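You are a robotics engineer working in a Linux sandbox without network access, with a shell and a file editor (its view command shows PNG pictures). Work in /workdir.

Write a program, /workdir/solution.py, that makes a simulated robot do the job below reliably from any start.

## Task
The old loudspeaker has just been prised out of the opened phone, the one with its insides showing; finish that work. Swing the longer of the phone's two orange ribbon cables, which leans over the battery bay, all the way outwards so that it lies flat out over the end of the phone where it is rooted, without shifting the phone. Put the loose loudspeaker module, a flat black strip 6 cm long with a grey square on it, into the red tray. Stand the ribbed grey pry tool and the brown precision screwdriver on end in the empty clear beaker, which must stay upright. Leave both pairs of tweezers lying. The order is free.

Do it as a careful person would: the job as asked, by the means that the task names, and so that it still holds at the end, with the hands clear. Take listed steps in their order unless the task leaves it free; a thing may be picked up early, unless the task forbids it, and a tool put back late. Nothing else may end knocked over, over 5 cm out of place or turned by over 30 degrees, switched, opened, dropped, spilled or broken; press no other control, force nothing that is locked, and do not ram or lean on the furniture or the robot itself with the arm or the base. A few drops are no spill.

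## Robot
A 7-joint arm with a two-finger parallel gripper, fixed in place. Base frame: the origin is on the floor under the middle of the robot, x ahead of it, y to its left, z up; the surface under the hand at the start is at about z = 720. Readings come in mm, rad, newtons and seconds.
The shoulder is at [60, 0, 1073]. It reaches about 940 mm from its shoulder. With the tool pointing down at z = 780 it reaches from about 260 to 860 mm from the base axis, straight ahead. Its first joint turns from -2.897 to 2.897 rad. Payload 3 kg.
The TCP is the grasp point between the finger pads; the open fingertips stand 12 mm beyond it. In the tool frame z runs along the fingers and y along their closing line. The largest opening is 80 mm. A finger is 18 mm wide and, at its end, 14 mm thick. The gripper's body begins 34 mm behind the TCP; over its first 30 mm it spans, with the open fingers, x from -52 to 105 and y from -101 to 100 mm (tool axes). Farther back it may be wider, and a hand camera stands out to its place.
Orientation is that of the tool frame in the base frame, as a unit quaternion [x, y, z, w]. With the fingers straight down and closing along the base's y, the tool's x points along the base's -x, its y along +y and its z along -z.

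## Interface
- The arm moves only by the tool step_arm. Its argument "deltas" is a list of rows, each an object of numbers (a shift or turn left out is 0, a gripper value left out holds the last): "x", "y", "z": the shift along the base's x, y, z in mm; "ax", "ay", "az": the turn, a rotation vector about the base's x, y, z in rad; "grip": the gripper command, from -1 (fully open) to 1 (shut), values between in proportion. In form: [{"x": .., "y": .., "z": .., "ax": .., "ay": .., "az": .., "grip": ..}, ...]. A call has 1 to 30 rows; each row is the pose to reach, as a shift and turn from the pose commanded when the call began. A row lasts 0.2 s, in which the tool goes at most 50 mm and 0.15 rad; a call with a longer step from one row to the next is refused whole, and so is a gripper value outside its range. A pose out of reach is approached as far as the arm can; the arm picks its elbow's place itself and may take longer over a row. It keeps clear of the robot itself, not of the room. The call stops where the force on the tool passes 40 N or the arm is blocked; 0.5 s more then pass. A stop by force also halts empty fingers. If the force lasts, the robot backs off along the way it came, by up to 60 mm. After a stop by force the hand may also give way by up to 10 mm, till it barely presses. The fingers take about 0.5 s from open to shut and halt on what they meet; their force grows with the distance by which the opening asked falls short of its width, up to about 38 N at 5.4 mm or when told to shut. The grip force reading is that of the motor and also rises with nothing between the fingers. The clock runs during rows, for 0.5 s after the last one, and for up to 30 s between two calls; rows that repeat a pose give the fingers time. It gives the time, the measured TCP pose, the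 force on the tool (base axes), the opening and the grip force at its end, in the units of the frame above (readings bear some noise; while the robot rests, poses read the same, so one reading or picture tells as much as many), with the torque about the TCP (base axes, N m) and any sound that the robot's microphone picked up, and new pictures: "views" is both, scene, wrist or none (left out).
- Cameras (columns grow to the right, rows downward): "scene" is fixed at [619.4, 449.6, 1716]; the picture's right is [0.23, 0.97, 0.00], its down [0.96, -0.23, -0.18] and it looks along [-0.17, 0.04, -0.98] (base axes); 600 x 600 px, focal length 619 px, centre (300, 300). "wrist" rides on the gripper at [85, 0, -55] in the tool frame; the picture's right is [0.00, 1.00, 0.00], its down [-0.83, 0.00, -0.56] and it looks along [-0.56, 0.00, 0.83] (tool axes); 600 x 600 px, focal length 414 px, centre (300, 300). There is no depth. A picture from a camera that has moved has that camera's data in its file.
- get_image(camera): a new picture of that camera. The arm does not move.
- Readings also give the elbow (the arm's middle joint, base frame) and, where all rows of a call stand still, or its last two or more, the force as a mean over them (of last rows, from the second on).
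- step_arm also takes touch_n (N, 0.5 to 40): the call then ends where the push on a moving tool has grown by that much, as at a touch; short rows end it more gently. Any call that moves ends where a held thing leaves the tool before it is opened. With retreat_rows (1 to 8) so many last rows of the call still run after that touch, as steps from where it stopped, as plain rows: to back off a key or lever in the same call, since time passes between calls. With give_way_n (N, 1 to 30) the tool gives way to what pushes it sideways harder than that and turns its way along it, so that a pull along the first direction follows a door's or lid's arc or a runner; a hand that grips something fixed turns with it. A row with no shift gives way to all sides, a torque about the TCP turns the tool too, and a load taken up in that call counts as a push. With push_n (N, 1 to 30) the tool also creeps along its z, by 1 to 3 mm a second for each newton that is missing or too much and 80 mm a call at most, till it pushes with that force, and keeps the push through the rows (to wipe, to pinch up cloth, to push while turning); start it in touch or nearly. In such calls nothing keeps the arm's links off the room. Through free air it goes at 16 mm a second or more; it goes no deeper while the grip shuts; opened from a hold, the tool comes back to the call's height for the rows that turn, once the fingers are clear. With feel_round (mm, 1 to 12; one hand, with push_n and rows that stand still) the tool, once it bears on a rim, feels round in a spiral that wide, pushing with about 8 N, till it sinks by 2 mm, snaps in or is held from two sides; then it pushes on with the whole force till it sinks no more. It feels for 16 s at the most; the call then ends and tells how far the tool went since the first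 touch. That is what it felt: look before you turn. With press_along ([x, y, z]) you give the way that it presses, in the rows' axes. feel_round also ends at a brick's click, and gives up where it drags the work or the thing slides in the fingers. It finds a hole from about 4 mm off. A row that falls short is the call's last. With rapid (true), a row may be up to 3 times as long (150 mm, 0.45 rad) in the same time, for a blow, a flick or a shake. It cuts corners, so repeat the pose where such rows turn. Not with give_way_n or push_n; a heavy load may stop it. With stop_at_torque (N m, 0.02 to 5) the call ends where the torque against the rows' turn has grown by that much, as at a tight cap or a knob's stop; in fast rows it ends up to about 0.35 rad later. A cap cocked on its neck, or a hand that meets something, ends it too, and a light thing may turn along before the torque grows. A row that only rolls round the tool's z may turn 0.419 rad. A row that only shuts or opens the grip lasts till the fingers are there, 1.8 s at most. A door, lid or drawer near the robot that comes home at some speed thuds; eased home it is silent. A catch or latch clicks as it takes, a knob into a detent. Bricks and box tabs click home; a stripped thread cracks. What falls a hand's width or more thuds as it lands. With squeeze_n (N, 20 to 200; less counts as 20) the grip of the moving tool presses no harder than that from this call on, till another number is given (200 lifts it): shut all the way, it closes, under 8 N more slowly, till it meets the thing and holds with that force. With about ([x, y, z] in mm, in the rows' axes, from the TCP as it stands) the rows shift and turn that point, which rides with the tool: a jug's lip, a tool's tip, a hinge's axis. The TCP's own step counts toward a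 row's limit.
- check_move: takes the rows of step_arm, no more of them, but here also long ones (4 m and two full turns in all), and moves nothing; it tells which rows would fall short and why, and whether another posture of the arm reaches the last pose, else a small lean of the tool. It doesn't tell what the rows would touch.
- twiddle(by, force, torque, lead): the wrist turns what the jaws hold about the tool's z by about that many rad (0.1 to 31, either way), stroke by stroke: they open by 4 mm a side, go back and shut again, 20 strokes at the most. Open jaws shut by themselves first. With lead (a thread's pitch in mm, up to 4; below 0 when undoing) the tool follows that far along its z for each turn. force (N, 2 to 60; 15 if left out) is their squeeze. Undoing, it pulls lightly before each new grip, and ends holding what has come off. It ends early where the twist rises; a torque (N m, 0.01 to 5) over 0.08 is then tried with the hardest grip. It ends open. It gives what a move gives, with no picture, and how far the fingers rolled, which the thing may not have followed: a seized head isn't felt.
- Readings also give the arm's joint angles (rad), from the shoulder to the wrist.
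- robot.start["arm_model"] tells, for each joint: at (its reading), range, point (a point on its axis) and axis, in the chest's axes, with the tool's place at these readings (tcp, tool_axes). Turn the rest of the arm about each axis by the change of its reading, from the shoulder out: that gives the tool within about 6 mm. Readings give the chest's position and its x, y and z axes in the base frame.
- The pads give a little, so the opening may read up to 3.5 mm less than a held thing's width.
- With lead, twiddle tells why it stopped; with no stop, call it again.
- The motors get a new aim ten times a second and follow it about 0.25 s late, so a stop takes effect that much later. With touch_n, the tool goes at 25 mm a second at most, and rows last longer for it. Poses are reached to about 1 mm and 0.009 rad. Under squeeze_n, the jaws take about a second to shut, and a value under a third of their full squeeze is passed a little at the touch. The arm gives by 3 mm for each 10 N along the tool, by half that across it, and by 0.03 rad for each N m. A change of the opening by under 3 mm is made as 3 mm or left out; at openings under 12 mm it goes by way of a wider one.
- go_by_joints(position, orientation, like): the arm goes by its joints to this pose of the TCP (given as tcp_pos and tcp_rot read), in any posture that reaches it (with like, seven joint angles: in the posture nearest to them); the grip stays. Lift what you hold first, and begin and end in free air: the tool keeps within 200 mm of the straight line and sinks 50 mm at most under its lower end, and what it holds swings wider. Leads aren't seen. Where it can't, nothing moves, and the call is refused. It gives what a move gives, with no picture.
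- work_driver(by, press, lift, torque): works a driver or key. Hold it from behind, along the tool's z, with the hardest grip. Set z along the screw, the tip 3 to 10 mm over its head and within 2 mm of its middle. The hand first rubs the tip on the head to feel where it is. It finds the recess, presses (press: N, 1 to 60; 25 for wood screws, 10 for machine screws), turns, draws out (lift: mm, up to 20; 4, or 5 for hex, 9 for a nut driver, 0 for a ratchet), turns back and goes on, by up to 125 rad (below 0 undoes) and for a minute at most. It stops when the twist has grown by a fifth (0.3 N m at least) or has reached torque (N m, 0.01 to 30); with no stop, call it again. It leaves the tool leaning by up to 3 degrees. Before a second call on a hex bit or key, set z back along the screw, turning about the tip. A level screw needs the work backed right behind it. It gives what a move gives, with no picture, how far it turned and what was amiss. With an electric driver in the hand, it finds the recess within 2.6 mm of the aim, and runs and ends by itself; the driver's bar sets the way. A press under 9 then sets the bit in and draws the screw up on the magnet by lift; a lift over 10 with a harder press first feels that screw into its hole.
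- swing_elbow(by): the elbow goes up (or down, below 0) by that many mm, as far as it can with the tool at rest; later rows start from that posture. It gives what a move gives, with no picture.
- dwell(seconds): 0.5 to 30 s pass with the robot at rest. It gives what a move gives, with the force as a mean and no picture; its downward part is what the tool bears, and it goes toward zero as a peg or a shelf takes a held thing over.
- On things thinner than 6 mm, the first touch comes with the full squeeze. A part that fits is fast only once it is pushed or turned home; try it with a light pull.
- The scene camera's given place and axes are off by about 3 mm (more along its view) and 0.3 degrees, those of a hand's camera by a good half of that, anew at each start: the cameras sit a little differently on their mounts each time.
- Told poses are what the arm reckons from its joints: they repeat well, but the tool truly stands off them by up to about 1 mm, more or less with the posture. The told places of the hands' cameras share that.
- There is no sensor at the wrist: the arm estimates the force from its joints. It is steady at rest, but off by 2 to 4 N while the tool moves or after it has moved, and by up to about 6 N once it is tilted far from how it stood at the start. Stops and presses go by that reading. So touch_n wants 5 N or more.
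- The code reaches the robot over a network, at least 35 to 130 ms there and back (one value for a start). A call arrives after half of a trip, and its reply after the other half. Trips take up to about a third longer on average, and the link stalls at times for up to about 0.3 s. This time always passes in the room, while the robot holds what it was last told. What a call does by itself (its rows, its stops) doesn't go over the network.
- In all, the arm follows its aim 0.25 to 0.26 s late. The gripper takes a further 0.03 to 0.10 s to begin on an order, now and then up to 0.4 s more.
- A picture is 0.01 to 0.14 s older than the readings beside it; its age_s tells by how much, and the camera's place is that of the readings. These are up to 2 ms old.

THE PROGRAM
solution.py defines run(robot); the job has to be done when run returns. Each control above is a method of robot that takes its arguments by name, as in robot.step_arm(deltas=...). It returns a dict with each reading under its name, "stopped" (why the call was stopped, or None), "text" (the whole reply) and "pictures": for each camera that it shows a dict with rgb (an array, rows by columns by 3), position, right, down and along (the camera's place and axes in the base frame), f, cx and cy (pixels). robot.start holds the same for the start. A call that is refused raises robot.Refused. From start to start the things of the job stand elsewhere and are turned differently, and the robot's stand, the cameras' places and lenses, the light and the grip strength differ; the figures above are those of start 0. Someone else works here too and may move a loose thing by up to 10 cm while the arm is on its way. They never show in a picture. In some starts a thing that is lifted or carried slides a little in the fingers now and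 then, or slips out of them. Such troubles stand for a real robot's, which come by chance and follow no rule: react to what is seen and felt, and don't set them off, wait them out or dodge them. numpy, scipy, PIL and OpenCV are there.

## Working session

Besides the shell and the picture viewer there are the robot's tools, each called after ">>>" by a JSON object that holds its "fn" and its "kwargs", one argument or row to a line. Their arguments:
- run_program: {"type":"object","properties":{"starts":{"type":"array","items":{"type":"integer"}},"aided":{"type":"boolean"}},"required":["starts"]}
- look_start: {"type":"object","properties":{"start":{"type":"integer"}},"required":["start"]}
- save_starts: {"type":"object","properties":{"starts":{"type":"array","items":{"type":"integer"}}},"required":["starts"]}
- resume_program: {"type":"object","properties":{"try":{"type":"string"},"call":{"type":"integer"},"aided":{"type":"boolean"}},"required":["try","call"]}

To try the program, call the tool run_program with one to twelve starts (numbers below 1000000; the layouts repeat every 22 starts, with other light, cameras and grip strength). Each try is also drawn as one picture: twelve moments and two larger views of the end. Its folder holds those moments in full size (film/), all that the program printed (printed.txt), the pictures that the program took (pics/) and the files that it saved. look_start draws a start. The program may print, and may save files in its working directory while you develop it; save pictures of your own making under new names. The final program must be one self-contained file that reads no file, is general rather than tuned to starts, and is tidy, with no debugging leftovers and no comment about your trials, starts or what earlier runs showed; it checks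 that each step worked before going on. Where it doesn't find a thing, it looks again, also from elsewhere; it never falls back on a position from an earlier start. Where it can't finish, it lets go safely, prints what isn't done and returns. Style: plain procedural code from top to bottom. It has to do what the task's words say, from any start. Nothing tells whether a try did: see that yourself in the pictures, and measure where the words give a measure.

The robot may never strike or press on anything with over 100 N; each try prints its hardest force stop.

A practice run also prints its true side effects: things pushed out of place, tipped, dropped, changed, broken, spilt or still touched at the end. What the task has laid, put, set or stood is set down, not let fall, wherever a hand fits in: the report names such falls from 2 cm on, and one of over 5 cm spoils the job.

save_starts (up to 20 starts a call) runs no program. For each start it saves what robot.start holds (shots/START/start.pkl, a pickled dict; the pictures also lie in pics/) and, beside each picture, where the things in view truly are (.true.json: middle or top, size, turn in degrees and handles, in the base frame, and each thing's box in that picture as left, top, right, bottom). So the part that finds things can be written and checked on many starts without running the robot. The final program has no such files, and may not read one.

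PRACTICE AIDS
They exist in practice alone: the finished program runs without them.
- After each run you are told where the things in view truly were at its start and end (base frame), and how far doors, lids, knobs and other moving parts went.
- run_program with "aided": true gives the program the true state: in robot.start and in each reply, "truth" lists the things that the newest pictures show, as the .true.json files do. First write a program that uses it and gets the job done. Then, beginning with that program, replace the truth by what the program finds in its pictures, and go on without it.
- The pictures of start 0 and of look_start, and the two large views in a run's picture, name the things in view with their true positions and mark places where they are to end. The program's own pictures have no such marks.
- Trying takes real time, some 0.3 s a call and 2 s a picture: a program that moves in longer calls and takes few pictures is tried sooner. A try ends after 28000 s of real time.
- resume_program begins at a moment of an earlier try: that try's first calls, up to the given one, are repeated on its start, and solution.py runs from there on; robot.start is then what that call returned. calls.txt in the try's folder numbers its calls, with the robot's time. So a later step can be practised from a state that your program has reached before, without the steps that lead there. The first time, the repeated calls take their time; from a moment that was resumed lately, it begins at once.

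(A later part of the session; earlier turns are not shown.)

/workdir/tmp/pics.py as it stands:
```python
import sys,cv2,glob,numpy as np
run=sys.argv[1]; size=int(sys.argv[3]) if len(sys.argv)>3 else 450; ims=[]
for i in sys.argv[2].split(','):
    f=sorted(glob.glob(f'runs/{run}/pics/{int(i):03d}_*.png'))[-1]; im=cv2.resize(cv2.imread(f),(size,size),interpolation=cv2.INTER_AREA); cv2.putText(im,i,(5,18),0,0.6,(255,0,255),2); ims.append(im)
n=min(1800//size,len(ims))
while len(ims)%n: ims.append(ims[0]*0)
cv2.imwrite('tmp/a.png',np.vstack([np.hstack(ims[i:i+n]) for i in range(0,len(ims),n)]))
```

>>> {"fn": "run_program", "kwargs": {
  "starts": [136,137,138,139,140,141,142,143,144,145,146]
}}

```text
start 136: the program ran to its end; ended at 374 s after 136 calls; force stops 0; side effects: none; picture: runs/051_start136/film.png
truly, at the start (base frame, mm): wide orange flat cable middle [421.0, 400.0, 734.0], turned to 158.0 degrees (shut 0.0, open 180.0); old loudspeaker module middle [537.0, 450.0, 722.0], turned -90.0 degrees; red job tray middle [661.0, 235.0, 745.0], turned 95.0 degrees; ribbed pry tool middle [401.0, 635.0, 724.0], turned 171.0 degrees; clear water beaker middle [627.0, 497.0, 778.0], turned -66.0 degrees; precision screwdriver middle [438.0, 594.0, 726.0], turned -37.0 degrees; wide cable plug middle [424.0, 454.0, 764.0], turned to -11.0 degrees (shut -25.0, open 1.0); fine tweezer leaf middle [385.0, 568.0, 724.0], turned to 8.2 degrees (shut 0.0, open 8.0); fine tweezers middle [393.0, 575.0, 724.0], turned 1.0 degrees; wide cable middle middle [423.0, 428.0, 747.0], turned to -7.1 degrees (shut -25.0, open 1.0); short brown flat cable middle [371.0, 406.0, 723.0], turned to -0.0 degrees (shut 0.0, open 100.0); perforated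 tweezer leaf middle [391.0, 607.0, 726.0], turned to 1.7 degrees (shut 0.0, open 2.0); opened phone middle [396.0, 433.0, 724.0], turned -92.0 degrees; perforated tweezers middle [383.0, 612.0, 723.0], turned 147.0 degrees; old blue toothbrush middle [397.0, 704.0, 727.0], turned -90.0 degrees; swivel cap middle [485.0, 559.0, 728.0], turned to 0.0 degrees (shut 0.0, open 360.0)
truly, at the end (base frame, mm): wide orange flat cable middle [426.0, 366.0, 727.0], turned to 1.0 degrees (shut 0.0, open 180.0); old loudspeaker module middle [662.0, 232.0, 726.0], turned -145.0 degrees; red job tray middle [661.0, 235.0, 745.0], turned 94.0 degrees; ribbed pry tool middle [624.0, 505.0, 794.0], turned -30.0 degrees; clear water beaker middle [627.0, 496.0, 778.0], turned -66.0 degrees; precision screwdriver middle [631.0, 488.0, 775.0], turned -66.0 degrees; swivel cap middle [638.0, 470.0, 830.0], turned to 24.9 degrees (shut 0.0, open 360.0); small steel bracket middle [492.0, 470.0, 720.0], turned -90.0 degrees; white pry card middle [519.0, 563.0, 720.0], turned -90.0 degrees; blue flux box middle [561.0, 644.0, 750.0], turned -46.0 degrees; solder paste box middle [528.0, 664.0, 738.0], turned -115.0 degrees; sim eject pin middle [467.0, 606.0, 720.0], turned -90.0 degrees; old phone battery lead middle [480.0, 335.0, 723.0], turned to -0.1 degrees (shut -10.0, open 170.0); wipes box middle [602.0, 705.0, 761.0], turned -47.0 degrees; opened phone middle [396.0, 434.0, 724.0], turned -92.0 degrees; clear parts tub middle [560.0, 698.0, 750.0], turned -46.0 degrees
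truly, parts that move: wide orange flat cable turns from 0 (shut) to 180 (open) degrees: 158 at the start, 1 to 158 on the way, 1 at the end; wide cable plug turns from -25 (shut) to 1 (open) degrees: -11 at the start, -25 to -1.5 on the way, -1.5 at the end; fine tweezer leaf turns from 0 (shut) to 8 (open) degrees: 8.2 at the start, 8.2 to 8.2 on the way, 8.2 at the end; wide cable middle turns from -25 (shut) to 1 (open) degrees: -7.1 at the start, -25 to -4.1 on the way, -4.1 at the end; short brown flat cable turns from 0 (shut) to 100 (open) degrees: -0 at the start, -0 to -0 on the way, -0 at the end; perforated tweezer leaf turns from 0 (shut) to 2 (open) degrees: 1.7 at the start, 1.7 to 1.7 on the way, 1.7 at the end; swivel cap turns from 0 (shut) to 360 (open) degrees: 0 at the start, 0 to 30.5 on the way, 24.9 at the end; old phone battery lead turns from -10 (shut) to 170 (open) degrees: -0.1 at the start, -0.1 to -0.1 on the way, -0.1 at the end
All done.

start 137: the program ran to its end; ended at 624 s after 229 calls; force stops 0; side effects: none; picture: runs/051_start137/film.png
truly, at the start (base frame, mm): wide orange flat cable middle [371.0, 450.0, 734.0], turned to 158.0 degrees (shut 0.0, open 180.0); old loudspeaker module middle [487.0, 500.0, 722.0], turned -90.0 degrees; red job tray middle [585.0, 330.0, 745.0], turned -90.0 degrees; ribbed pry tool middle [351.0, 685.0, 724.0], turned 171.0 degrees; clear water beaker middle [516.0, 551.0, 778.0], turned -178.0 degrees; precision screwdriver middle [388.0, 644.0, 726.0], turned -37.0 degrees; wide cable plug middle [374.0, 504.0, 764.0], turned to -11.0 degrees (shut -25.0, open 1.0); wide cable middle middle [373.0, 478.0, 747.0], turned to -7.1 degrees (shut -25.0, open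 1.0); short brown flat cable middle [321.0, 456.0, 723.0], turned to -0.0 degrees (shut 0.0, open 100.0); opened phone middle [346.0, 483.0, 724.0], turned -92.0 degrees; front camera module middle [430.0, 456.0, 722.0], turned -57.0 degrees; old phone battery lead middle [430.0, 385.0, 723.0], turned to -0.1 degrees (shut -10.0, open 170.0); old phone battery middle [408.0, 334.0, 722.0], turned -136.0 degrees; small steel bracket middle [442.0, 520.0, 720.0], turned -90.0 degrees; old phone battery pull tab middle [436.0, 306.0, 722.0], turned to -9.0 degrees (shut -9.0, open 180.0); fine tweezer leaf middle [335.0, 618.0, 724.0], turned to 8.2 degrees (shut 0.0, open 8.0)
truly, at the end (base frame, mm): wide orange flat cable middle [376.0, 416.0, 727.0], turned to 0.4 degrees (shut 0.0, open 180.0); old loudspeaker module middle [585.0, 329.0, 726.0], turned -150.0 degrees; red job tray middle [585.0, 330.0, 745.0], turned -90.0 degrees; ribbed pry tool middle [493.0, 538.0, 802.0], turned -9.0 degrees; clear water beaker middle [516.0, 551.0, 778.0], turned -178.0 degrees; precision screwdriver middle [505.0, 552.0, 776.0], turned -178.0 degrees; swivel cap middle [487.0, 551.0, 832.0], turned to -7.2 degrees (shut 0.0, open 360.0); front camera module middle [430.0, 456.0, 722.0], turned -57.0 degrees; white pry card middle [469.0, 613.0, 720.0], turned -90.0 degrees; blue flux box middle [511.0, 694.0, 750.0], turned -46.0 degrees; opened phone middle [346.0, 483.0, 724.0], turned -92.0 degrees; sim eject pin middle [417.0, 656.0, 720.0], turned -90.0 degrees; wide cable middle middle [385.0, 386.0, 727.0], turned to -0.4 degrees (shut -25.0, open 1.0); solder paste box middle [478.0, 714.0, 738.0], turned -115.0 degrees; fine tweezer leaf middle [335.0, 617.0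, 724.0], turned to 8.2 degrees (shut 0.0, open 8.0); fine tweezers middle [343.0, 624.0, 724.0], turned -1.0 degrees
truly, parts that move: wide orange flat cable turns from 0 (shut) to 180 (open) degrees: 158 at the start, 0.4 to 158 on the way, 0.4 at the end; wide cable plug turns from -25 (shut) to 1 (open) degrees: -11 at the start, -25 to -7.1 on the way, -7.1 at the end; wide cable middle turns from -25 (shut) to 1 (open) degrees: -7.1 at the start, -25 to -0.4 on the way, -0.4 at the end; short brown flat cable turns from 0 (shut) to 100 (open) degrees: -0 at the start, -0 to -0 on the way, -0 at the end; old phone battery lead turns from -10 (shut) to 170 (open) degrees: -0.1 at the start, -0.1 to -0.1 on the way, -0.1 at the end; old phone battery pull tab turns from -9 (shut) to 180 (open) degrees: -9 at the start, -9 to -9 on the way, -9 at the end; fine tweezer leaf turns from 0 (shut) to 8 (open) degrees: 8.2 at the start, 8.2 to 8.2 on the way, 8.2 at the end; ports drawer slides from 0 (shut) to 105 (open) mm: 0 at the start, 0 to 0 on the way, 0 at the end
stand_tool: it slipped out of the fingers
check_tool: the screwdriver does not stand in the beaker
stand_tool: it slipped out of the fingers
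check_tool: the pry tool does not stand in the beaker
All done.

start 138: the program ran to its end; ended at 471 s after 164 calls; force stops 0; side effects: none; picture: runs/051_start138/film.png
truly, at the start (base frame, mm): wide orange flat cable middle [471.0, 450.0, 734.0], turned to 158.0 degrees (shut 0.0, open 180.0); old loudspeaker module middle [587.0, 500.0, 722.0], turned -90.0 degrees; red job tray middle [685.0, 330.0, 745.0], turned -90.0 degrees; ribbed pry tool middle [451.0, 685.0, 724.0], turned 171.0 degrees; clear water beaker middle [665.0, 582.0, 778.0], turned -103.0 degrees; precision screwdriver middle [488.0, 644.0, 726.0], turned -37.0 degrees; ports drawer middle [649.0, 117.0, 839.0], slid to 0.0 (shut 0.0, open 105.0); cameras drawer middle [649.0, 30.0, 839.0], slid to 0.0 (shut 0.0, open 105.0); small parts cabinet middle [645.0, 30.0, 798.0], turned 90.0 degrees; old phone battery pull tab middle [536.0, 306.0, 722.0], turned to -9.0 degrees (shut -9.0, open 180.0); old phone battery middle [508.0, 334.0, 722.0], turned -136.0 degrees
truly, at the end (base frame, mm): wide orange flat cable middle [476.0, 416.0, 727.0], turned to -0.0 degrees (shut 0.0, open 180.0); old loudspeaker module middle [688.0, 330.0, 726.0], turned -89.0 degrees; red job tray middle [685.0, 330.0, 745.0], turned -90.0 degrees; ribbed pry tool middle [677.0, 587.0, 794.0], turned -101.0 degrees; clear water beaker middle [665.0, 582.0, 778.0], turned -103.0 degrees; precision screwdriver middle [662.0, 579.0, 769.0], turned 74.0 degrees; swivel cap middle [671.0, 610.0, 818.0], turned to 3.8 degrees (shut 0.0, open 360.0); white pry card middle [569.0, 613.0, 720.0], turned -90.0 degrees; blue flux box middle [611.0, 694.0, 750.0], turned -46.0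 degrees; small steel bracket middle [542.0, 520.0, 720.0], turned -90.0 degrees; solder paste box middle [578.0, 714.0, 738.0], turned -115.0 degrees; sim eject pin middle [517.0, 656.0, 720.0], turned -90.0 degrees; wipes box middle [652.0, 755.0, 761.0], turned -47.0 degrees; clear parts tub middle [610.0, 748.0, 750.0], turned -46.0 degrees; navy tin lid middle [549.0, 733.0, 736.0], turned -90.0 degrees; black port tester middle [652.0, 755.0, 736.0], turned -44.0 degrees
truly, parts that move: wide orange flat cable turns from 0 (shut) to 180 (open) degrees: 158 at the start, -0 to 158 on the way, -0 at the end; ports drawer slides from 0 (shut) to 105 (open) mm: 0 at the start, 0 to 0 on the way, 0 at the end; cameras drawer slides from 0 (shut) to 105 (open) mm: 0 at the start, 0 to 0 on the way, 0 at the end; old phone battery pull tab turns from -9 (shut) to 180 (open) degrees: -9 at the start, -9 to -9 on the way, -9 at the end; short brown flat cable turns from 0 (shut) to 100 (open) degrees: -0 at the start, -0 to -0 on the way, -0 at the end; old phone battery lead turns from -10 (shut) to 170 (open) degrees: -0.1 at the start, -0.1 to -0.1 on the way, -0.1 at the end; wide cable middle turns from -25 (shut) to 1 (open) degrees: -7.1 at the start, -25 to -2.2 on the way, -2.2 at the end; wide cable plug turns from -25 (shut) to 1 (open) degrees: -11 at the start, -25 to -2 on the way, -2 at the end
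stand_tool: the screwdriver has shifted
check_tool: the screwdriver does not stand in the beaker
All done.

start 139: the program ran to its end; ended at 402 s after 139 calls; force stops 0; side effects: none; picture: runs/051_start139/film.png
truly, at the start (base frame, mm): wide orange flat cable middle [371.0, 400.0, 734.0], turned to 158.0 degrees (shut 0.0, open 180.0); old loudspeaker module middle [487.0, 450.0, 722.0], turned -90.0 degrees; red job tray middle [782.0, 188.0, 745.0], turned 93.0 degrees; ribbed pry tool middle [351.0, 635.0, 724.0], turned 171.0 degrees; clear water beaker middle [585.0, 491.0, 778.0], turned 61.0 degrees; precision screwdriver middle [389.0, 594.0, 726.0], turned -37.0 degrees; wide cable plug middle [374.0, 453.0, 764.0], turned to -11.0 degrees (shut -25.0, open 1.0); wide cable middle middle [373.0, 428.0, 747.0], turned to -7.1 degrees (shut -25.0, open 1.0); opened phone middle [346.0, 433.0, 724.0], turned -92.0 degrees; short brown flat cable middle [321.0, 406.0, 723.0], turned to -0.0 degrees (shut 0.0, open 100.0); fine tweezer leaf middle [335.0, 568.0, 724.0], turned to 8.2 degrees (shut 0.0, open 8.0); fine tweezers middle [343.0, 575.0, 724.0], turned 1.0 degrees; perforated tweezer leaf middle [341.0, 607.0, 726.0], turned to 1.7 degrees (shut 0.0, open 2.0); perforated tweezers middle [333.0, 612.0, 723.0], turned 147.0 degrees; swivel cap middle [435.0, 558.0, 728.0], turned to 0.0 degrees (shut 0.0, open 360.0); small steel bracket middle [442.0, 470.0, 720.0], turned -90.0 degrees
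truly, at the end (base frame, mm): wide orange flat cable middle [376.0, 366.0, 727.0], turned to 0.4 degrees (shut 0.0, open 180.0); old loudspeaker module middle [783.0, 189.0, 726.0], turned -147.0 degrees; red job tray middle [782.0, 188.0, 745.0], turned 93.0 degrees; ribbed pry tool middle [586.0, 506.0, 795.0], turned -157.0 degrees; clear water beaker middle [585.0, 491.0, 778.0], turned 61.0 degrees; precision screwdriver middle [583.0, 487.0, 770.0], turned 35.0 degrees; swivel cap middle [610.0, 505.0, 818.0], turned to 6.3 degrees (shut 0.0, open 360.0); small steel bracket middle [442.0, 470.0, 720.0], turned -90.0 degrees; white pry card middle [469.0, 563.0, 720.0], turned -90.0 degrees; front camera module middle [430.0, 406.0, 722.0], turned -57.0 degrees; blue flux box middle [511.0, 644.0, 750.0], turned -46.0 degrees; teal phone middle [735.0, 440.0, 724.0], turned -94.0 degrees; solder paste box middle [479.0, 663.0, 738.0], turned -115.0 degrees; sim eject pin middle [417.0, 606.0, 720.0], turned -90.0 degrees; red phone middle [735.0, 550.0, 724.0], turned -82.0 degrees; wipes box middle [552.0, 705.0, 761.0], turned -47.0 degrees
truly, parts that move: wide orange flat cable turns from 0 (shut) to 180 (open) degrees: 158 at the start, 0.4 to 158 on the way, 0.4 at the end; wide cable plug turns from -25 (shut) to 1 (open) degrees: -11 at the start, -25 to 1 on the way, 1 at the end; wide cable middle turns from -25 (shut) to 1 (open) degrees: -7.1 at the start, -25 to -4.3 on the way, -4.3 at the end; short brown flat cable turns from 0 (shut) to 100 (open) degrees: -0 at the start, -0 to -0 on the way, -0 at the end; fine tweezer leaf turns from 0 (shut) to 8 (open) degrees: 8.2 at the start, 8.2 to 8.2 on the way, 8.2 at the end; perforated tweezer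 leaf turns from 0 (shut) to 2 (open) degrees: 1.7 at the start, 1.7 to 1.7 on the way, 1.7 at the end; swivel cap turns from 0 (shut) to 360 (open) degrees: 0 at the start, 0 to 7.1 on the way, 6.3 at the end; old phone battery lead turns from -10 (shut) to 170 (open) degrees: -0.1 at the start, -0.1 to -0.1 on the way, -0.1 at the end
All done.

start 140: the program ran to its end; ended at 394 s after 138 calls; force stops 0; side effects: none; picture: runs/051_start140/film.png
truly, at the start (base frame, mm): wide orange flat cable middle [421.0, 400.0, 734.0], turned to 158.0 degrees (shut 0.0, open 180.0); old loudspeaker module middle [537.0, 450.0, 722.0], turned -90.0 degrees; red job tray middle [823.0, 224.0, 745.0], turned 74.0 degrees; ribbed pry tool middle [401.0, 635.0, 724.0], turned 171.0 degrees; clear water beaker middle [640.0, 510.0, 778.0], turned -90.0 degrees; precision screwdriver middle [439.0, 594.0, 726.0], turned -37.0 degrees
truly, at the end (base frame, mm): wide orange flat cable middle [426.0, 366.0, 727.0], turned to 0.3 degrees (shut 0.0, open 180.0); old loudspeaker module middle [824.0, 225.0, 726.0], turned -46.0 degrees; red job tray middle [823.0, 224.0, 745.0], turned 74.0 degrees; ribbed pry tool middle [662.0, 512.0, 800.0], turned -139.0 degrees; clear water beaker middle [640.0, 510.0, 778.0], turned -90.0 degrees; precision screwdriver middle [647.0, 518.0, 776.0], turned 41.0 degrees; swivel cap middle [661.0, 529.0, 832.0], turned to 4.4 degrees (shut 0.0, open 360.0); white pry card middle [519.0, 563.0, 720.0], turned -90.0 degrees; blue flux box middle [561.0, 644.0, 750.0], turned -46.0 degrees; small steel bracket middle [492.0, 470.0, 720.0], turned -90.0 degrees; solder paste box middle [529.0, 663.0, 738.0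], turned -115.0 degrees; wipes box middle [602.0, 705.0, 761.0], turned -47.0 degrees; sim eject pin middle [467.0, 606.0, 720.0], turned -90.0 degrees; clear parts tub middle [560.0, 698.0, 750.0], turned -46.0 degrees; red phone middle [785.0, 550.0, 724.0], turned -82.0 degrees; teal phone middle [785.0, 440.0, 724.0], turned -94.0 degrees
truly, parts that move: wide orange flat cable turns from 0 (shut) to 180 (open) degrees: 158 at the start, 0.3 to 158 on the way, 0.3 at the end; ports drawer slides from 0 (shut) to 105 (open) mm: 0 at the start, 0 to 0 on the way, 0 at the end; old phone battery pull tab turns from -9 (shut) to 180 (open) degrees: -9 at the start, -9 to -9 on the way, -9 at the end; brackets drawer slides from 0 (shut) to 105 (open) mm: 0 at the start, 0 to 0 on the way, 0 at the end; cameras drawer slides from 0 (shut) to 105 (open) mm: 0 at the start, 0 to 0 on the way, 0 at the end; short brown flat cable turns from 0 (shut) to 100 (open) degrees: -0 at the start, -0 to -0 on the way, -0 at the end; trays drawer slides from 0 (shut) to 105 (open) mm: 0 at the start, 0 to 0 on the way, 0 at the end; scrap drawer slides from 0 (shut) to 105 (open) mm: 0 at the start, 0 to 0 on the way, 0 at the end
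All done.

start 141: the program ran to its end; ended at 510 s after 175 calls; force stops 0; side effects: none; picture: runs/051_start141/film.png
truly, at the start (base frame, mm): wide orange flat cable middle [545.0, 91.0, 734.0], turned to 158.0 degrees (shut 0.0, open 180.0); old loudspeaker module middle [663.0, 45.0, 722.0], turned -135.0 degrees; red job tray middle [702.0, -323.0, 745.0], turned -117.0 degrees; ribbed pry tool middle [697.0, 272.0, 724.0], turned 126.0 degrees; clear water beaker middle [769.0, 60.0, 778.0], turned -24.0 degrees; precision screwdriver middle [694.0, 216.0, 726.0], turned -82.0 degrees; ports drawer middle [436.0, -270.0, 839.0], slid to 0.0 (shut 0.0, open 105.0); cameras drawer middle [374.0, -332.0, 839.0], slid to 0.0 (shut 0.0, open 105.0); small parts cabinet middle [371.0, -329.0, 798.0], turned 45.0 degrees; old phone battery pull tab middle [490.0, -57.0, 722.0], turned to -9.0 degrees (shut -9.0, open 180.0); old phone battery middle [489.0, -17.0, 722.0], turned 179.0 degrees; old phone battery lead middle [541.0, 4.0, 723.0], turned to -0.1 degrees (shut -10.0, open 170.0)
truly, at the end (base frame, mm): wide orange flat cable middle [525.0, 64.0, 727.0], turned to 1.0 degrees (shut 0.0, open 180.0); old loudspeaker module middle [702.0, -322.0, 726.0], turned -177.0 degrees; red job tray middle [702.0, -323.0, 745.0], turned -117.0 degrees; ribbed pry tool middle [870.0, 82.0, 800.0], turned -125.0 degrees; clear water beaker middle [851.0, 75.0, 778.0], turned -22.0 degrees; precision screwdriver middle [858.0, 87.0, 777.0], turned 54.0 degrees; swivel cap middle [867.0, 98.0, 833.0], turned to 3.4 degrees (shut 0.0, open 360.0); blue flux box middle [817.0, 165.0, 750.0], turned -91.0 degrees; wipes box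 middle [889.0, 179.0, 761.0], turned -92.0 degrees; solder paste box middle [807.0, 202.0, 738.0], turned -160.0 degrees; clear parts tub middle [855.0, 204.0, 750.0], turned -91.0 degrees; black port tester middle [889.0, 179.0, 736.0], turned -89.0 degrees; white pry card middle [730.0, 137.0, 720.0], turned -135.0 degrees; amber heat tape roll middle [842.0, 230.0, 740.0], turned -135.0 degrees; stickers box middle [895.0, 226.0, 754.0], turned -90.0 degrees; navy tin lid middle [800.0, 236.0, 736.0], turned -135.0 degrees
truly, parts that move: wide orange flat cable turns from 0 (shut) to 180 (open) degrees: 158 at the start, 1 to 158 on the way, 1 at the end; ports drawer slides from 0 (shut) to 105 (open) mm: 0 at the start, 0 to 0 on the way, 0 at the end; cameras drawer slides from 0 (shut) to 105 (open) mm: 0 at the start, 0 to 0 on the way, 0 at the end; old phone battery pull tab turns from -9 (shut) to 180 (open) degrees: -9 at the start, -9 to -9 on the way, -9 at the end; old phone battery lead turns from -10 (shut) to 170 (open) degrees: -0.1 at the start, -0.1 to -0.1 on the way, -0.1 at the end; ultrasonic bath lid turns from 0 (shut) to 100 (open) degrees: -0 at the start, -0 to -0 on the way, -0 at the end; speakers drawer slides from 0 (shut) to 105 (open) mm: 0 at the start, 0 to 0 on the way, 0 at the end; swivel cap turns from 0 (shut) to 360 (open) degrees: 0 at the start, -2 to 12 on the way, 3.4 at the end
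stand_tool: it slipped out of the fingers
check_tool: the pry tool does not stand in the beaker
All done.

start 142: the program ran to its end; ended at 592 s after 197 calls; force stops 0; side effects: none; picture: runs/051_start142/film.png
truly, at the start (base frame, mm): wide orange flat cable middle [371.0, 400.0, 734.0], turned to 158.0 degrees (shut 0.0, open 180.0); old loudspeaker module middle [487.0, 450.0, 722.0], turned -90.0 degrees; red job tray middle [763.0, 138.0, 745.0], turned 168.0 degrees; ribbed pry tool middle [351.0, 635.0, 724.0], turned 171.0 degrees; clear water beaker middle [591.0, 541.0, 778.0], turned 86.0 degrees; precision screwdriver middle [389.0, 594.0, 726.0], turned -37.0 degrees
truly, at the end (base frame, mm): wide orange flat cable middle [376.0, 366.0, 727.0], turned to 0.0 degrees (shut 0.0, open 180.0); old loudspeaker module middle [765.0, 139.0, 726.0], turned -102.0 degrees; red job tray middle [763.0, 138.0, 745.0], turned 168.0 degrees; ribbed pry tool middle [598.0, 548.0, 794.0], turned -176.0 degrees; clear water beaker middle [591.0, 541.0, 778.0], turned 86.0 degrees; precision screwdriver middle [604.0, 540.0, 777.0], turned -10.0 degrees; swivel cap middle [619.0, 537.0, 833.0], turned to -3.3 degrees (shut 0.0, open 360.0); blue flux box middle [513.0, 645.0, 750.0], turned -45.0 degrees; white pry card middle [469.0, 563.0, 720.0], turned -90.0 degrees; small steel bracket middle [442.0, 470.0, 720.0], turned -90.0 degrees; solder paste box middle [480.0, 664.0, 738.0], turned -114.0 degrees; wipes box middle [553.0, 707.0, 761.0], turned -46.0 degrees; clear parts tub middle [511.0, 699.0, 750.0], turned -45.0 degrees; sim eject pin middle [417.0, 606.0, 720.0], turned -90.0 degrees; black port tester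 middle [553.0, 707.0, 736.0], turned -43.0 degrees; navy tin lid middle [450.0, 683.0, 736.0], turned -89.0 degrees
truly, parts that move: wide orange flat cable turns from 0 (shut) to 180 (open) degrees: 158 at the start, 0 to 158 on the way, 0 at the end; cameras drawer slides from 0 (shut) to 105 (open) mm: 0 at the start, 0 to 0 on the way, 0 at the end; ports drawer slides from 0 (shut) to 105 (open) mm: 0 at the start, 0 to 0 on the way, 0 at the end; speakers drawer slides from 0 (shut) to 105 (open) mm: 0 at the start, 0 to 0 on the way, 0 at the end; trays drawer slides from 0 (shut) to 105 (open) mm: 0 at the start, 0 to 0 on the way, 0 at the end; brackets drawer slides from 0 (shut) to 105 (open) mm: 0 at the start, 0 to 0 on the way, 0 at the end; motors drawer slides from 0 (shut) to 105 (open) mm: 0 at the start, 0 to 0 on the way, 0 at the end; screws drawer slides from 0 (shut) to 105 (open) mm: 0 at the start, 0 to 0 on the way, 0 at the end
stand_tool: it slipped out of the fingers
check_tool: the pry tool does not stand in the beaker
stand_tool: it slipped out of the fingers
check_tool: the pry tool does not stand in the beaker
All done.

start 143: the program ran to its end; ended at 475 s after 167 calls; force stops 0; side effects: none; picture: runs/051_start143/film.png
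truly, at the start (base frame, mm): wide orange flat cable middle [471.0, 400.0, 734.0], turned to 158.0 degrees (shut 0.0, open 180.0); old loudspeaker module middle [587.0, 450.0, 722.0], turned -90.0 degrees; red job tray middle [685.0, 280.0, 745.0], turned -90.0 degrees; ribbed pry tool middle [451.0, 635.0, 724.0], turned 171.0 degrees; clear water beaker middle [675.0, 487.0, 778.0], turned 51.0 degrees; precision screwdriver middle [489.0, 594.0, 726.0], turned -37.0 degrees; small parts cabinet middle [645.0, -20.0, 798.0], turned 90.0 degrees; ultrasonic bath lid middle [678.0, -320.0, 839.0], turned to -0.0 degrees (shut 0.0, open 100.0); old phone battery pull tab middle [537.0, 256.0, 722.0], turned to -9.0 degrees (shut -9.0, open 180.0); old phone battery middle [508.0, 284.0, 722.0], turned -136.0 degrees
truly, at the end (base frame, mm): old loudspeaker module middle [685.0, 280.0, 726.0], turned 0.0 degrees; red job tray middle [685.0, 280.0, 745.0], turned -90.0 degrees; ribbed pry tool middle [686.0, 486.0, 794.0], turned -131.0 degrees; clear water beaker middle [675.0, 487.0, 778.0], turned 51.0 degrees; precision screwdriver middle [680.0, 496.0, 776.0], turned 59.0 degrees; swivel cap middle [689.0, 511.0, 832.0], turned to -14.2 degrees (shut 0.0, open 360.0); small steel bracket middle [542.0, 470.0, 720.0], turned -90.0 degrees; white pry card middle [569.0, 563.0, 720.0], turned -90.0 degrees; blue flux box middle [611.0, 644.0, 750.0], turned -46.0 degrees; old phone battery lead middle [530.0, 335.0, 723.0], turned to -0.1 degrees (shut -10.0, open 170.0); sim eject pin middle [517.0, 606.0, 720.0], turned -90.0 degrees; solder paste box middle [579.0, 663.0, 738.0], turned -115.0 degrees; opened phone middle [446.0, 434.0, 724.0], turned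 -92.0 degrees; wipes box middle [652.0, 705.0, 761.0], turned -47.0 degrees; teal phone middle [835.0, 440.0, 724.0], turned -94.0 degrees; clear parts tub middle [610.0, 698.0, 750.0], turned -46.0 degrees
truly, parts that move: wide orange flat cable turns from 0 (shut) to 180 (open) degrees: 158 at the start, 1.9 to 158 on the way, 1.9 at the end; ultrasonic bath lid turns from 0 (shut) to 100 (open) degrees: -0 at the start, -0 to -0 on the way, -0 at the end; old phone battery pull tab turns from -9 (shut) to 180 (open) degrees: -9 at the start, -9 to -9 on the way, -9 at the end; old phone battery lead turns from -10 (shut) to 170 (open) degrees: -0.1 at the start, -0.1 to -0.1 on the way, -0.1 at the end; short brown flat cable turns from 0 (shut) to 100 (open) degrees: -0 at the start, -0 to -0 on the way, -0 at the end; wide cable middle turns from -25 (shut) to 1 (open) degrees: -7.1 at the start, -25 to -1.7 on the way, -1.7 at the end; wide cable plug turns from -25 (shut) to 1 (open) degrees: -11 at the start, -25 to -9.3 on the way, -9.3 at the end; swivel cap turns from 0 (shut) to 360 (open) degrees: 0 at the start, -14.2 to 0 on the way, -14.2 at the end
stow_speaker: something is in the way where it was to be laid
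check_speaker: the loudspeaker is not in the tray
All done.

start 144: the program ran to its end; ended at 409 s after 145 calls; force stops 0; side effects: none; picture: runs/051_start144/film.png
truly, at the start (base frame, mm): wide orange flat cable middle [421.0, 350.0, 734.0], turned to 158.0 degrees (shut 0.0, open 180.0); old loudspeaker module middle [537.0, 400.0, 722.0], turned -90.0 degrees; red job tray middle [678.0, 234.0, 745.0], turned -93.0 degrees; ribbed pry tool middle [401.0, 585.0, 724.0], turned 171.0 degrees; clear water beaker middle [632.0, 484.0, 778.0], turned -131.0 degrees; precision screwdriver middle [438.0, 544.0, 726.0], turned -37.0 degrees; ports drawer middle [599.0, 17.0, 839.0], slid to 0.0 (shut 0.0, open 105.0); cameras drawer middle [599.0, -70.0, 839.0], slid to 0.0 (shut 0.0, open 105.0); small parts cabinet middle [595.0, -70.0, 798.0], turned 90.0 degrees; old phone battery pull tab middle [486.0, 206.0, 722.0], turned to -9.0 degrees (shut -9.0, open 180.0); old phone battery middle [458.0, 234.0, 722.0], turned -136.0 degrees; old phone battery lead middle [480.0, 285.0, 723.0], turned to -0.1 degrees (shut -10.0, open 170.0); wide cable middle middle [423.0, 378.0, 747.0], turned to -7.1 degrees (shut -25.0, open 1.0)
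truly, at the end (base frame, mm): wide orange flat cable middle [426.0, 316.0, 727.0], turned to 1.4 degrees (shut 0.0, open 180.0); old loudspeaker module middle [678.0, 234.0, 726.0], turned -153.0 degrees; red job tray middle [678.0, 234.0, 745.0], turned -93.0 degrees; ribbed pry tool middle [653.0, 490.0, 800.0], turned -125.0 degrees; clear water beaker middle [632.0, 484.0, 778.0], turned -131.0 degrees; precision screwdriver middle [640.0, 495.0, 777.0], turned 53.0 degrees; swivel cap middle [649.0, 507.0, 833.0], turned to -2.7 degrees (shut 0.0, open 360.0); blue flux box middle [561.0, 594.0, 750.0], turned -46.0 degrees; white pry card middle [519.0, 513.0, 720.0], turned -90.0 degrees; small steel bracket middle [492.0, 420.0, 720.0], turned -90.0 degrees; solder paste box middle [528.0, 614.0, 738.0], turned -115.0 degrees; wipes box middle [602.0, 655.0, 761.0], turned -47.0 degrees; front camera module middle [480.0, 356.0, 722.0], turned -57.0 degrees; sim eject pin middle [467.0, 556.0, 720.0], turned -90.0 degrees; clear parts tub middle [560.0, 648.0, 750.0], turned -46.0 degrees; black port tester middle [602.0, 655.0, 736.0], turned -44.0 degrees
truly, parts that move: wide orange flat cable turns from 0 (shut) to 180 (open) degrees: 158 at the start, 1.4 to 158 on the way, 1.4 at the end; ports drawer slides from 0 (shut) to 105 (open) mm: 0 at the start, 0 to 0 on the way, 0 at the end; cameras drawer slides from 0 (shut) to 105 (open) mm: 0 at the start, 0 to 0 on the way, 0 at the end; old phone battery pull tab turns from -9 (shut) to 180 (open) degrees: -9 at the start, -9 to -9 on the way, -9 at the end; old phone battery lead turns from -10 (shut) to 170 (open) degrees: -0.1 at the start, -0.1 to -0.1 on the way, -0.1 at the end; wide cable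 middle turns from -25 (shut) to 1 (open) degrees: -7.1 at the start, -25 to -6.1 on the way, -6.1 at the end; short brown flat cable turns from 0 (shut) to 100 (open) degrees: -0 at the start, -0 to -0 on the way, -0 at the end; wide cable plug turns from -25 (shut) to 1 (open) degrees: -11 at the start, -25 to 1 on the way, 1 at the end
All done.

start 145: the program ran to its end; ended at 455 s after 159 calls; force stops 0; side effects: none; picture: runs/051_start145/film.png
truly, at the start (base frame, mm): wide orange flat cable middle [421.0, 350.0, 734.0], turned to 158.0 degrees (shut 0.0, open 180.0); old loudspeaker module middle [537.0, 400.0, 722.0], turned -90.0 degrees; red job tray middle [675.0, 212.0, 745.0], turned 84.0 degrees; ribbed pry tool middle [401.0, 585.0, 724.0], turned 171.0 degrees; clear water beaker middle [625.0, 388.0, 778.0], turned 170.0 degrees; precision screwdriver middle [438.0, 544.0, 726.0], turned -37.0 degrees; ports drawer middle [599.0, 17.0, 839.0], slid to 0.0 (shut 0.0, open 105.0); cameras drawer middle [599.0, -70.0, 839.0], slid to 0.0 (shut 0.0, open 105.0); small parts cabinet middle [595.0, -70.0, 798.0], turned 90.0 degrees; old phone battery pull tab middle [486.0, 206.0, 722.0], turned to -9.0 degrees (shut -9.0, open 180.0); old phone battery middle [458.0, 234.0, 722.0], turned -136.0 degrees
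truly, at the end (base frame, mm): wide orange flat cable middle [426.0, 316.0, 727.0], turned to 1.4 degrees (shut 0.0, open 180.0); red job tray middle [675.0, 212.0, 745.0], turned 84.0 degrees; ribbed pry tool middle [629.0, 399.0, 794.0], turned -163.0 degrees; clear water beaker middle [625.0, 388.0, 778.0], turned 170.0 degrees; precision screwdriver middle [623.0, 383.0, 770.0], turned 24.0 degrees; swivel cap middle [653.0, 396.0, 818.0], turned to 14.0 degrees (shut 0.0, open 360.0); old phone battery lead middle [480.0, 285.0, 723.0], turned to -0.1 degrees (shut -10.0, open 170.0); front camera module middle [480.0, 356.0, 722.0], turned -57.0 degrees; old phone battery middle [458.0, 234.0, 722.0], turned -135.0 degrees; small steel bracket middle [492.0, 420.0, 720.0], turned -90.0 degrees; wide cable plug middle [443.0, 257.0, 725.0], turned to 1.0 degrees (shut -25.0, open 1.0); wide cable middle middle [434.0, 286.0, 727.0], turned to -5.9 degrees (shut -25.0, open 1.0); teal phone middle [785.0, 390.0, 724.0], turned -94.0 degrees; ports drawer middle [599.0, 17.0, 839.0], slid to 0.0 (shut 0.0, open 105.0); white pry card middle [519.0, 513.0, 720.0], turned -90.0 degrees; opened phone middle [396.0, 384.0, 724.0], turned -92.0 degrees
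truly, parts that move: wide orange flat cable turns from 0 (shut) to 180 (open) degrees: 158 at the start, 1.4 to 158 on the way, 1.4 at the end; ports drawer slides from 0 (shut) to 105 (open) mm: 0 at the start, 0 to 0 on the way, 0 at the end; cameras drawer slides from 0 (shut) to 105 (open) mm: 0 at the start, 0 to 0 on the way, 0 at the end; old phone battery pull tab turns from -9 (shut) to 180 (open) degrees: -9 at the start, -9 to -9 on the way, -9 at the end; old phone battery lead turns from -10 (shut) to 170 (open) degrees: -0.1 at the start, -0.1 to -0.1 on the way, -0.1 at the end; wide cable plug turns from -25 (shut) to 1 (open) degrees: -11 at the start, -25 to 1 on the way, 1 at the end; wide cable middle turns from -25 (shut) to 1 (open) degrees: -7.1 at the start, -25 to -5.9 on the way, -5.9 at the end; swivel cap turns from 0 (shut) to 360 (open) degrees: 0 at the start, 0 to 14.2 on the way, 14 at the end
All done.

start 146: the program ran to its end; ended at 385 s after 140 calls; force stops 0; side effects: none; picture: runs/051_start146/film.png
truly, at the start (base frame, mm): wide orange flat cable middle [321.0, 500.0, 734.0], turned to 158.0 degrees (shut 0.0, open 180.0); old loudspeaker module middle [437.0, 550.0, 722.0], turned -90.0 degrees; red job tray middle [560.0, 369.0, 745.0], turned 85.0 degrees; ribbed pry tool middle [301.0, 735.0, 724.0], turned 171.0 degrees; clear water beaker middle [533.0, 586.0, 778.0], turned -36.0 degrees; precision screwdriver middle [338.0, 694.0, 726.0], turned -37.0 degrees; ports drawer middle [499.0, 167.0, 839.0], slid to 0.0 (shut 0.0, open 105.0); small parts cabinet middle [495.0, 80.0, 798.0], turned 90.0 degrees; brackets drawer middle [499.0, 167.0, 788.0], slid to 0.0 (shut 0.0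, open 105.0); screws drawer middle [499.0, 80.0, 737.0], slid to 0.0 (shut 0.0, open 105.0); scrap drawer middle [499.0, 167.0, 737.0], slid to 0.0 (shut 0.0, open 105.0); ultrasonic bath lid middle [528.0, -220.0, 839.0], turned to -0.0 degrees (shut 0.0, open 100.0); ultrasonic bath middle [525.0, -220.0, 778.0], turned 90.0 degrees
truly, at the end (base frame, mm): wide orange flat cable middle [326.0, 466.0, 727.0], turned to 0.7 degrees (shut 0.0, open 180.0); old loudspeaker module middle [560.0, 370.0, 726.0], turned -5.0 degrees; red job tray middle [560.0, 369.0, 745.0], turned 85.0 degrees; ribbed pry tool middle [550.0, 599.0, 800.0], turned -105.0 degrees; clear water beaker middle [533.0, 586.0, 778.0], turned -36.0 degrees; precision screwdriver middle [536.0, 596.0, 776.0], turned 73.0 degrees; swivel cap middle [541.0, 613.0, 832.0], turned to -10.1 degrees (shut 0.0, open 360.0); small steel bracket middle [392.0, 570.0, 720.0], turned -90.0 degrees; white pry card middle [419.0, 663.0, 720.0], turned -90.0 degrees; front camera module middle [380.0, 506.0, 722.0], turned -57.0 degrees; blue flux box middle [461.0, 744.0, 750.0], turned -46.0 degrees; teal phone middle [685.0, 540.0, 724.0], turned -94.0 degrees; sim eject pin middle [367.0, 706.0, 720.0], turned -90.0 degrees; solder paste box middle [428.0, 764.0, 738.0], turned -115.0 degrees; opened phone middle [296.0, 533.0, 724.0], turned -92.0 degrees; red phone middle [685.0, 650.0, 724.0], turned -82.0 degrees
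truly, parts that move: wide orange flat cable turns from 0 (shut) to 180 (open) degrees: 158 at the start, 0.7 to 158 on the way, 0.7 at the end; ports drawer slides from 0 (shut) to 105 (open) mm: 0 at the start, 0 to 0 on the way, 0 at the end; brackets drawer slides from 0 (shut) to 105 (open) mm: 0 at the start, 0 to 0 on the way, 0 at the end; screws drawer slides from 0 (shut) to 105 (open) mm: 0 at the start, 0 to 0 on the way, 0 at the end; scrap drawer slides from 0 (shut) to 105 (open) mm: 0 at the start, 0 to 0 on the way, 0 at the end; ultrasonic bath lid turns from 0 (shut) to 100 (open) degrees: -0 at the start, -0 to -0 on the way, -0 at the end; old phone battery pull tab turns from -9 (shut) to 180 (open) degrees: -9 at the start, -9 to -9 on the way, -9 at the end; old phone battery lead turns from -10 (shut) to 170 (open) degrees: -0.1 at the start, -0.1 to -0.1 on the way, -0.1 at the end
All done.
```

View /workdir/runs/051_start145/film.png

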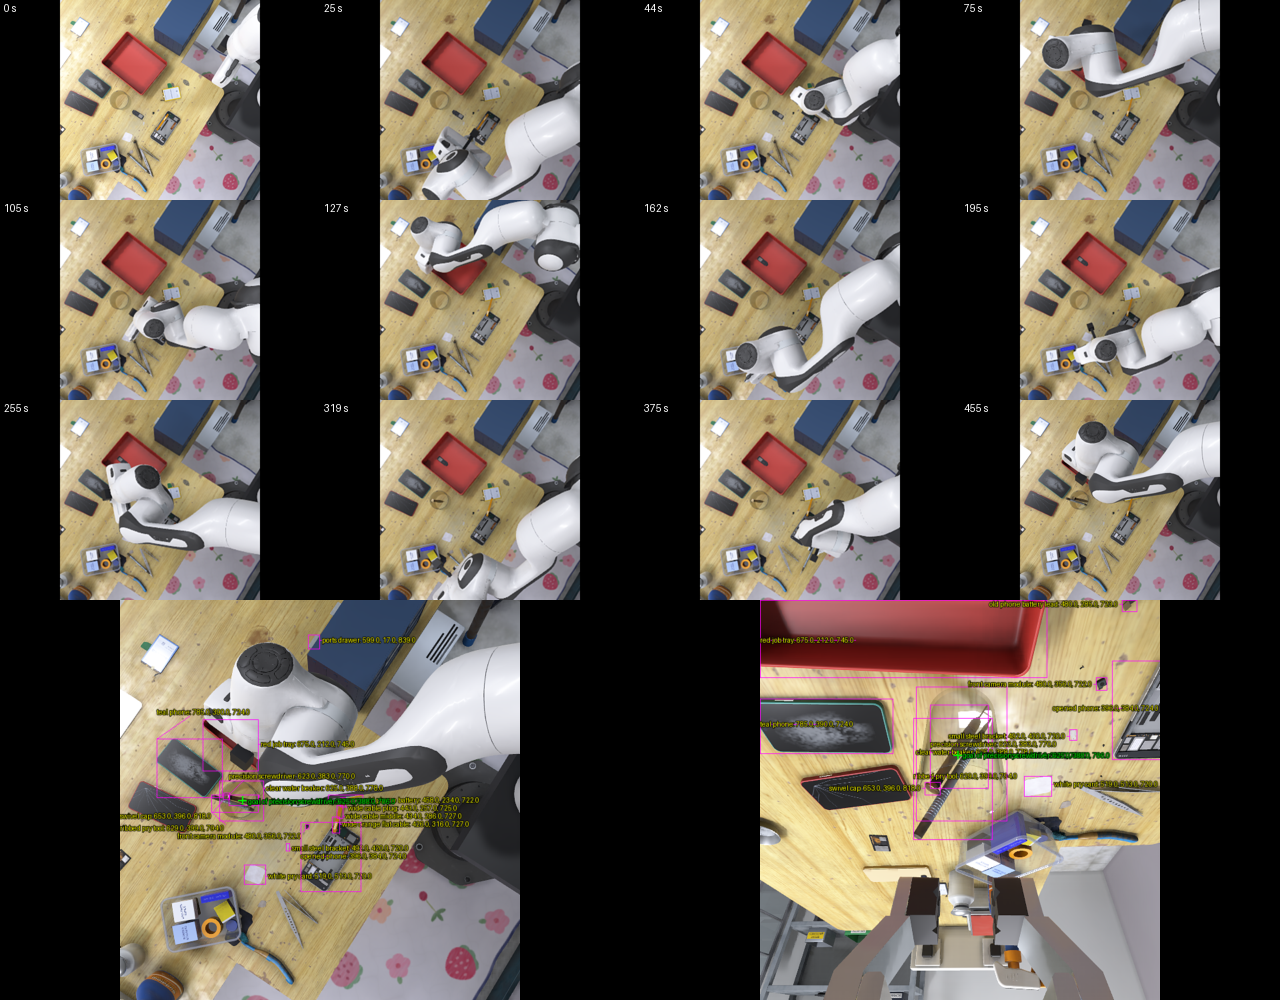

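```bash
cd /workdir; ls runs/051_start145/pics | grep png | tr '\n' ' '; ls runs/051_start143/pics | grep png | tr '\n' ' '; ls runs/051_start143/; sed -n 30,75p runs/051_start143/calls.txt | cut -c1-200
```

```text
000_scene.png 000_wrist.png 002_scene.png 005_wrist.png 008_wrist.png 012_wrist.png 024_wrist.png 028_scene.png 031_wrist.png 037_wrist.png 042_wrist.png 063_wrist.png 067_scene.png 070_wrist.png 078_wrist.png 083_wrist.png 096_wrist.png 101_wrist.png 107_wrist.png 113_wrist.png 124_wrist.png 126_scene.png 129_wrist.png 134_wrist.png 139_wrist.png 153_wrist.png 158_wrist.png 163_wrist.png 169_wrist.png 178_wrist.png 180_wrist.png 182_wrist.png 184_wrist.png 186_wrist.png 189_wrist.png 191_wrist.png 193_wrist.png 000_scene.png 000_wrist.png 002_scene.png 005_wrist.png 008_wrist.png 012_wrist.png 024_wrist.png 027_scene.png 030_wrist.png 033_wrist.png 038_wrist.png 062_wrist.png 065_scene.png 068_wrist.png 070_wrist.png 074_wrist.png 092_wrist.png 095_scene.png 098_wrist.png 102_wrist.png 107_wrist.png 120_wrist.png 125_wrist.png 130_wrist.png 136_wrist.png 144_wrist.png 146_scene.png 149_wrist.png 154_wrist.png 159_wrist.png 172_wrist.png 177_wrist.png 182_wrist.png 188_wrist.png 196_wrist.png 198_wrist.png 200_wrist.png 202_wrist.png 204_wrist.png calls.txt
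film
film.png
pics
printed.txt
solution.py
30 94.3 s step_arm
31 95.9 s step_arm
32 100.2 s step_arm
33 104.6 s step_arm
34 105.6 s step_arm
35 113.0 s step_arm
36 118.0 s step_arm
37 119.5 s step_arm
38 122.1 s step_arm
39 122.8 s step_arm
40 123.8 s step_arm
41 125.3 s step_arm
42 127.2 s step_arm
43 129.7 s step_arm
44 129.8 s get_image
45 135.2 s step_arm
46 135.2 s get_image
47 148.0 s step_arm
48 148.1 s get_image
49 153.8 s step_arm
50 153.8 s get_image
51 161.9 s step_arm
52 167.3 s step_arm
53 167.3 s get_image
54 168.2 s step_arm
55 171.0 s step_arm
56 173.9 s step_arm
57 175.1 s step_arm
58 176.7 s step_arm
59 180.3 s step_arm
60 184.7 s step_arm
61 186.3 s step_arm
62 188.8 s step_arm
63 189.5 s step_arm
64 190.7 s step_arm
65 192.2 s step_arm
66 194.0 s step_arm
67 196.7 s step_arm
68 196.8 s get_image
69 203.0 s step_arm
70 203.1 s get_image
71 221.1 s step_arm
72 221.1 s get_image
73 227.4 s step_arm
74 232.8 s step_arm
75 232.8 s get_image
```

```bash
cd /workdir && python tmp/pics.py 051_start143 27,30,33,38,62,65,70,74; sed -n 20,42p runs/051_start143/calls.txt; ls runs/051_start143/film
```

```text
20 67.2 s step_arm
21 67.3 s get_image
22 72.4 s step_arm
23 72.4 s get_image
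24 81.3 s step_arm
25 86.7 s step_arm
26 86.7 s get_image
27 87.6 s step_arm
28 90.3 s step_arm
29 93.2 s step_arm
30 94.3 s step_arm
31 95.9 s step_arm
32 100.2 s step_arm
33 104.6 s step_arm
34 105.6 s step_arm
35 113.0 s step_arm
36 118.0 s step_arm
37 119.5 s step_arm
38 122.1 s step_arm
39 122.8 s step_arm
40 123.8 s step_arm
41 125.3 s step_arm
42 127.2 s step_arm
00_0s.png
01_24s.png
02_49s.png
03_72s.png
04_100s.png
05_127s.png
06_162s.png
07_203s.png
08_247s.png
09_312s.png
10_383s.png
11_475s.png
```

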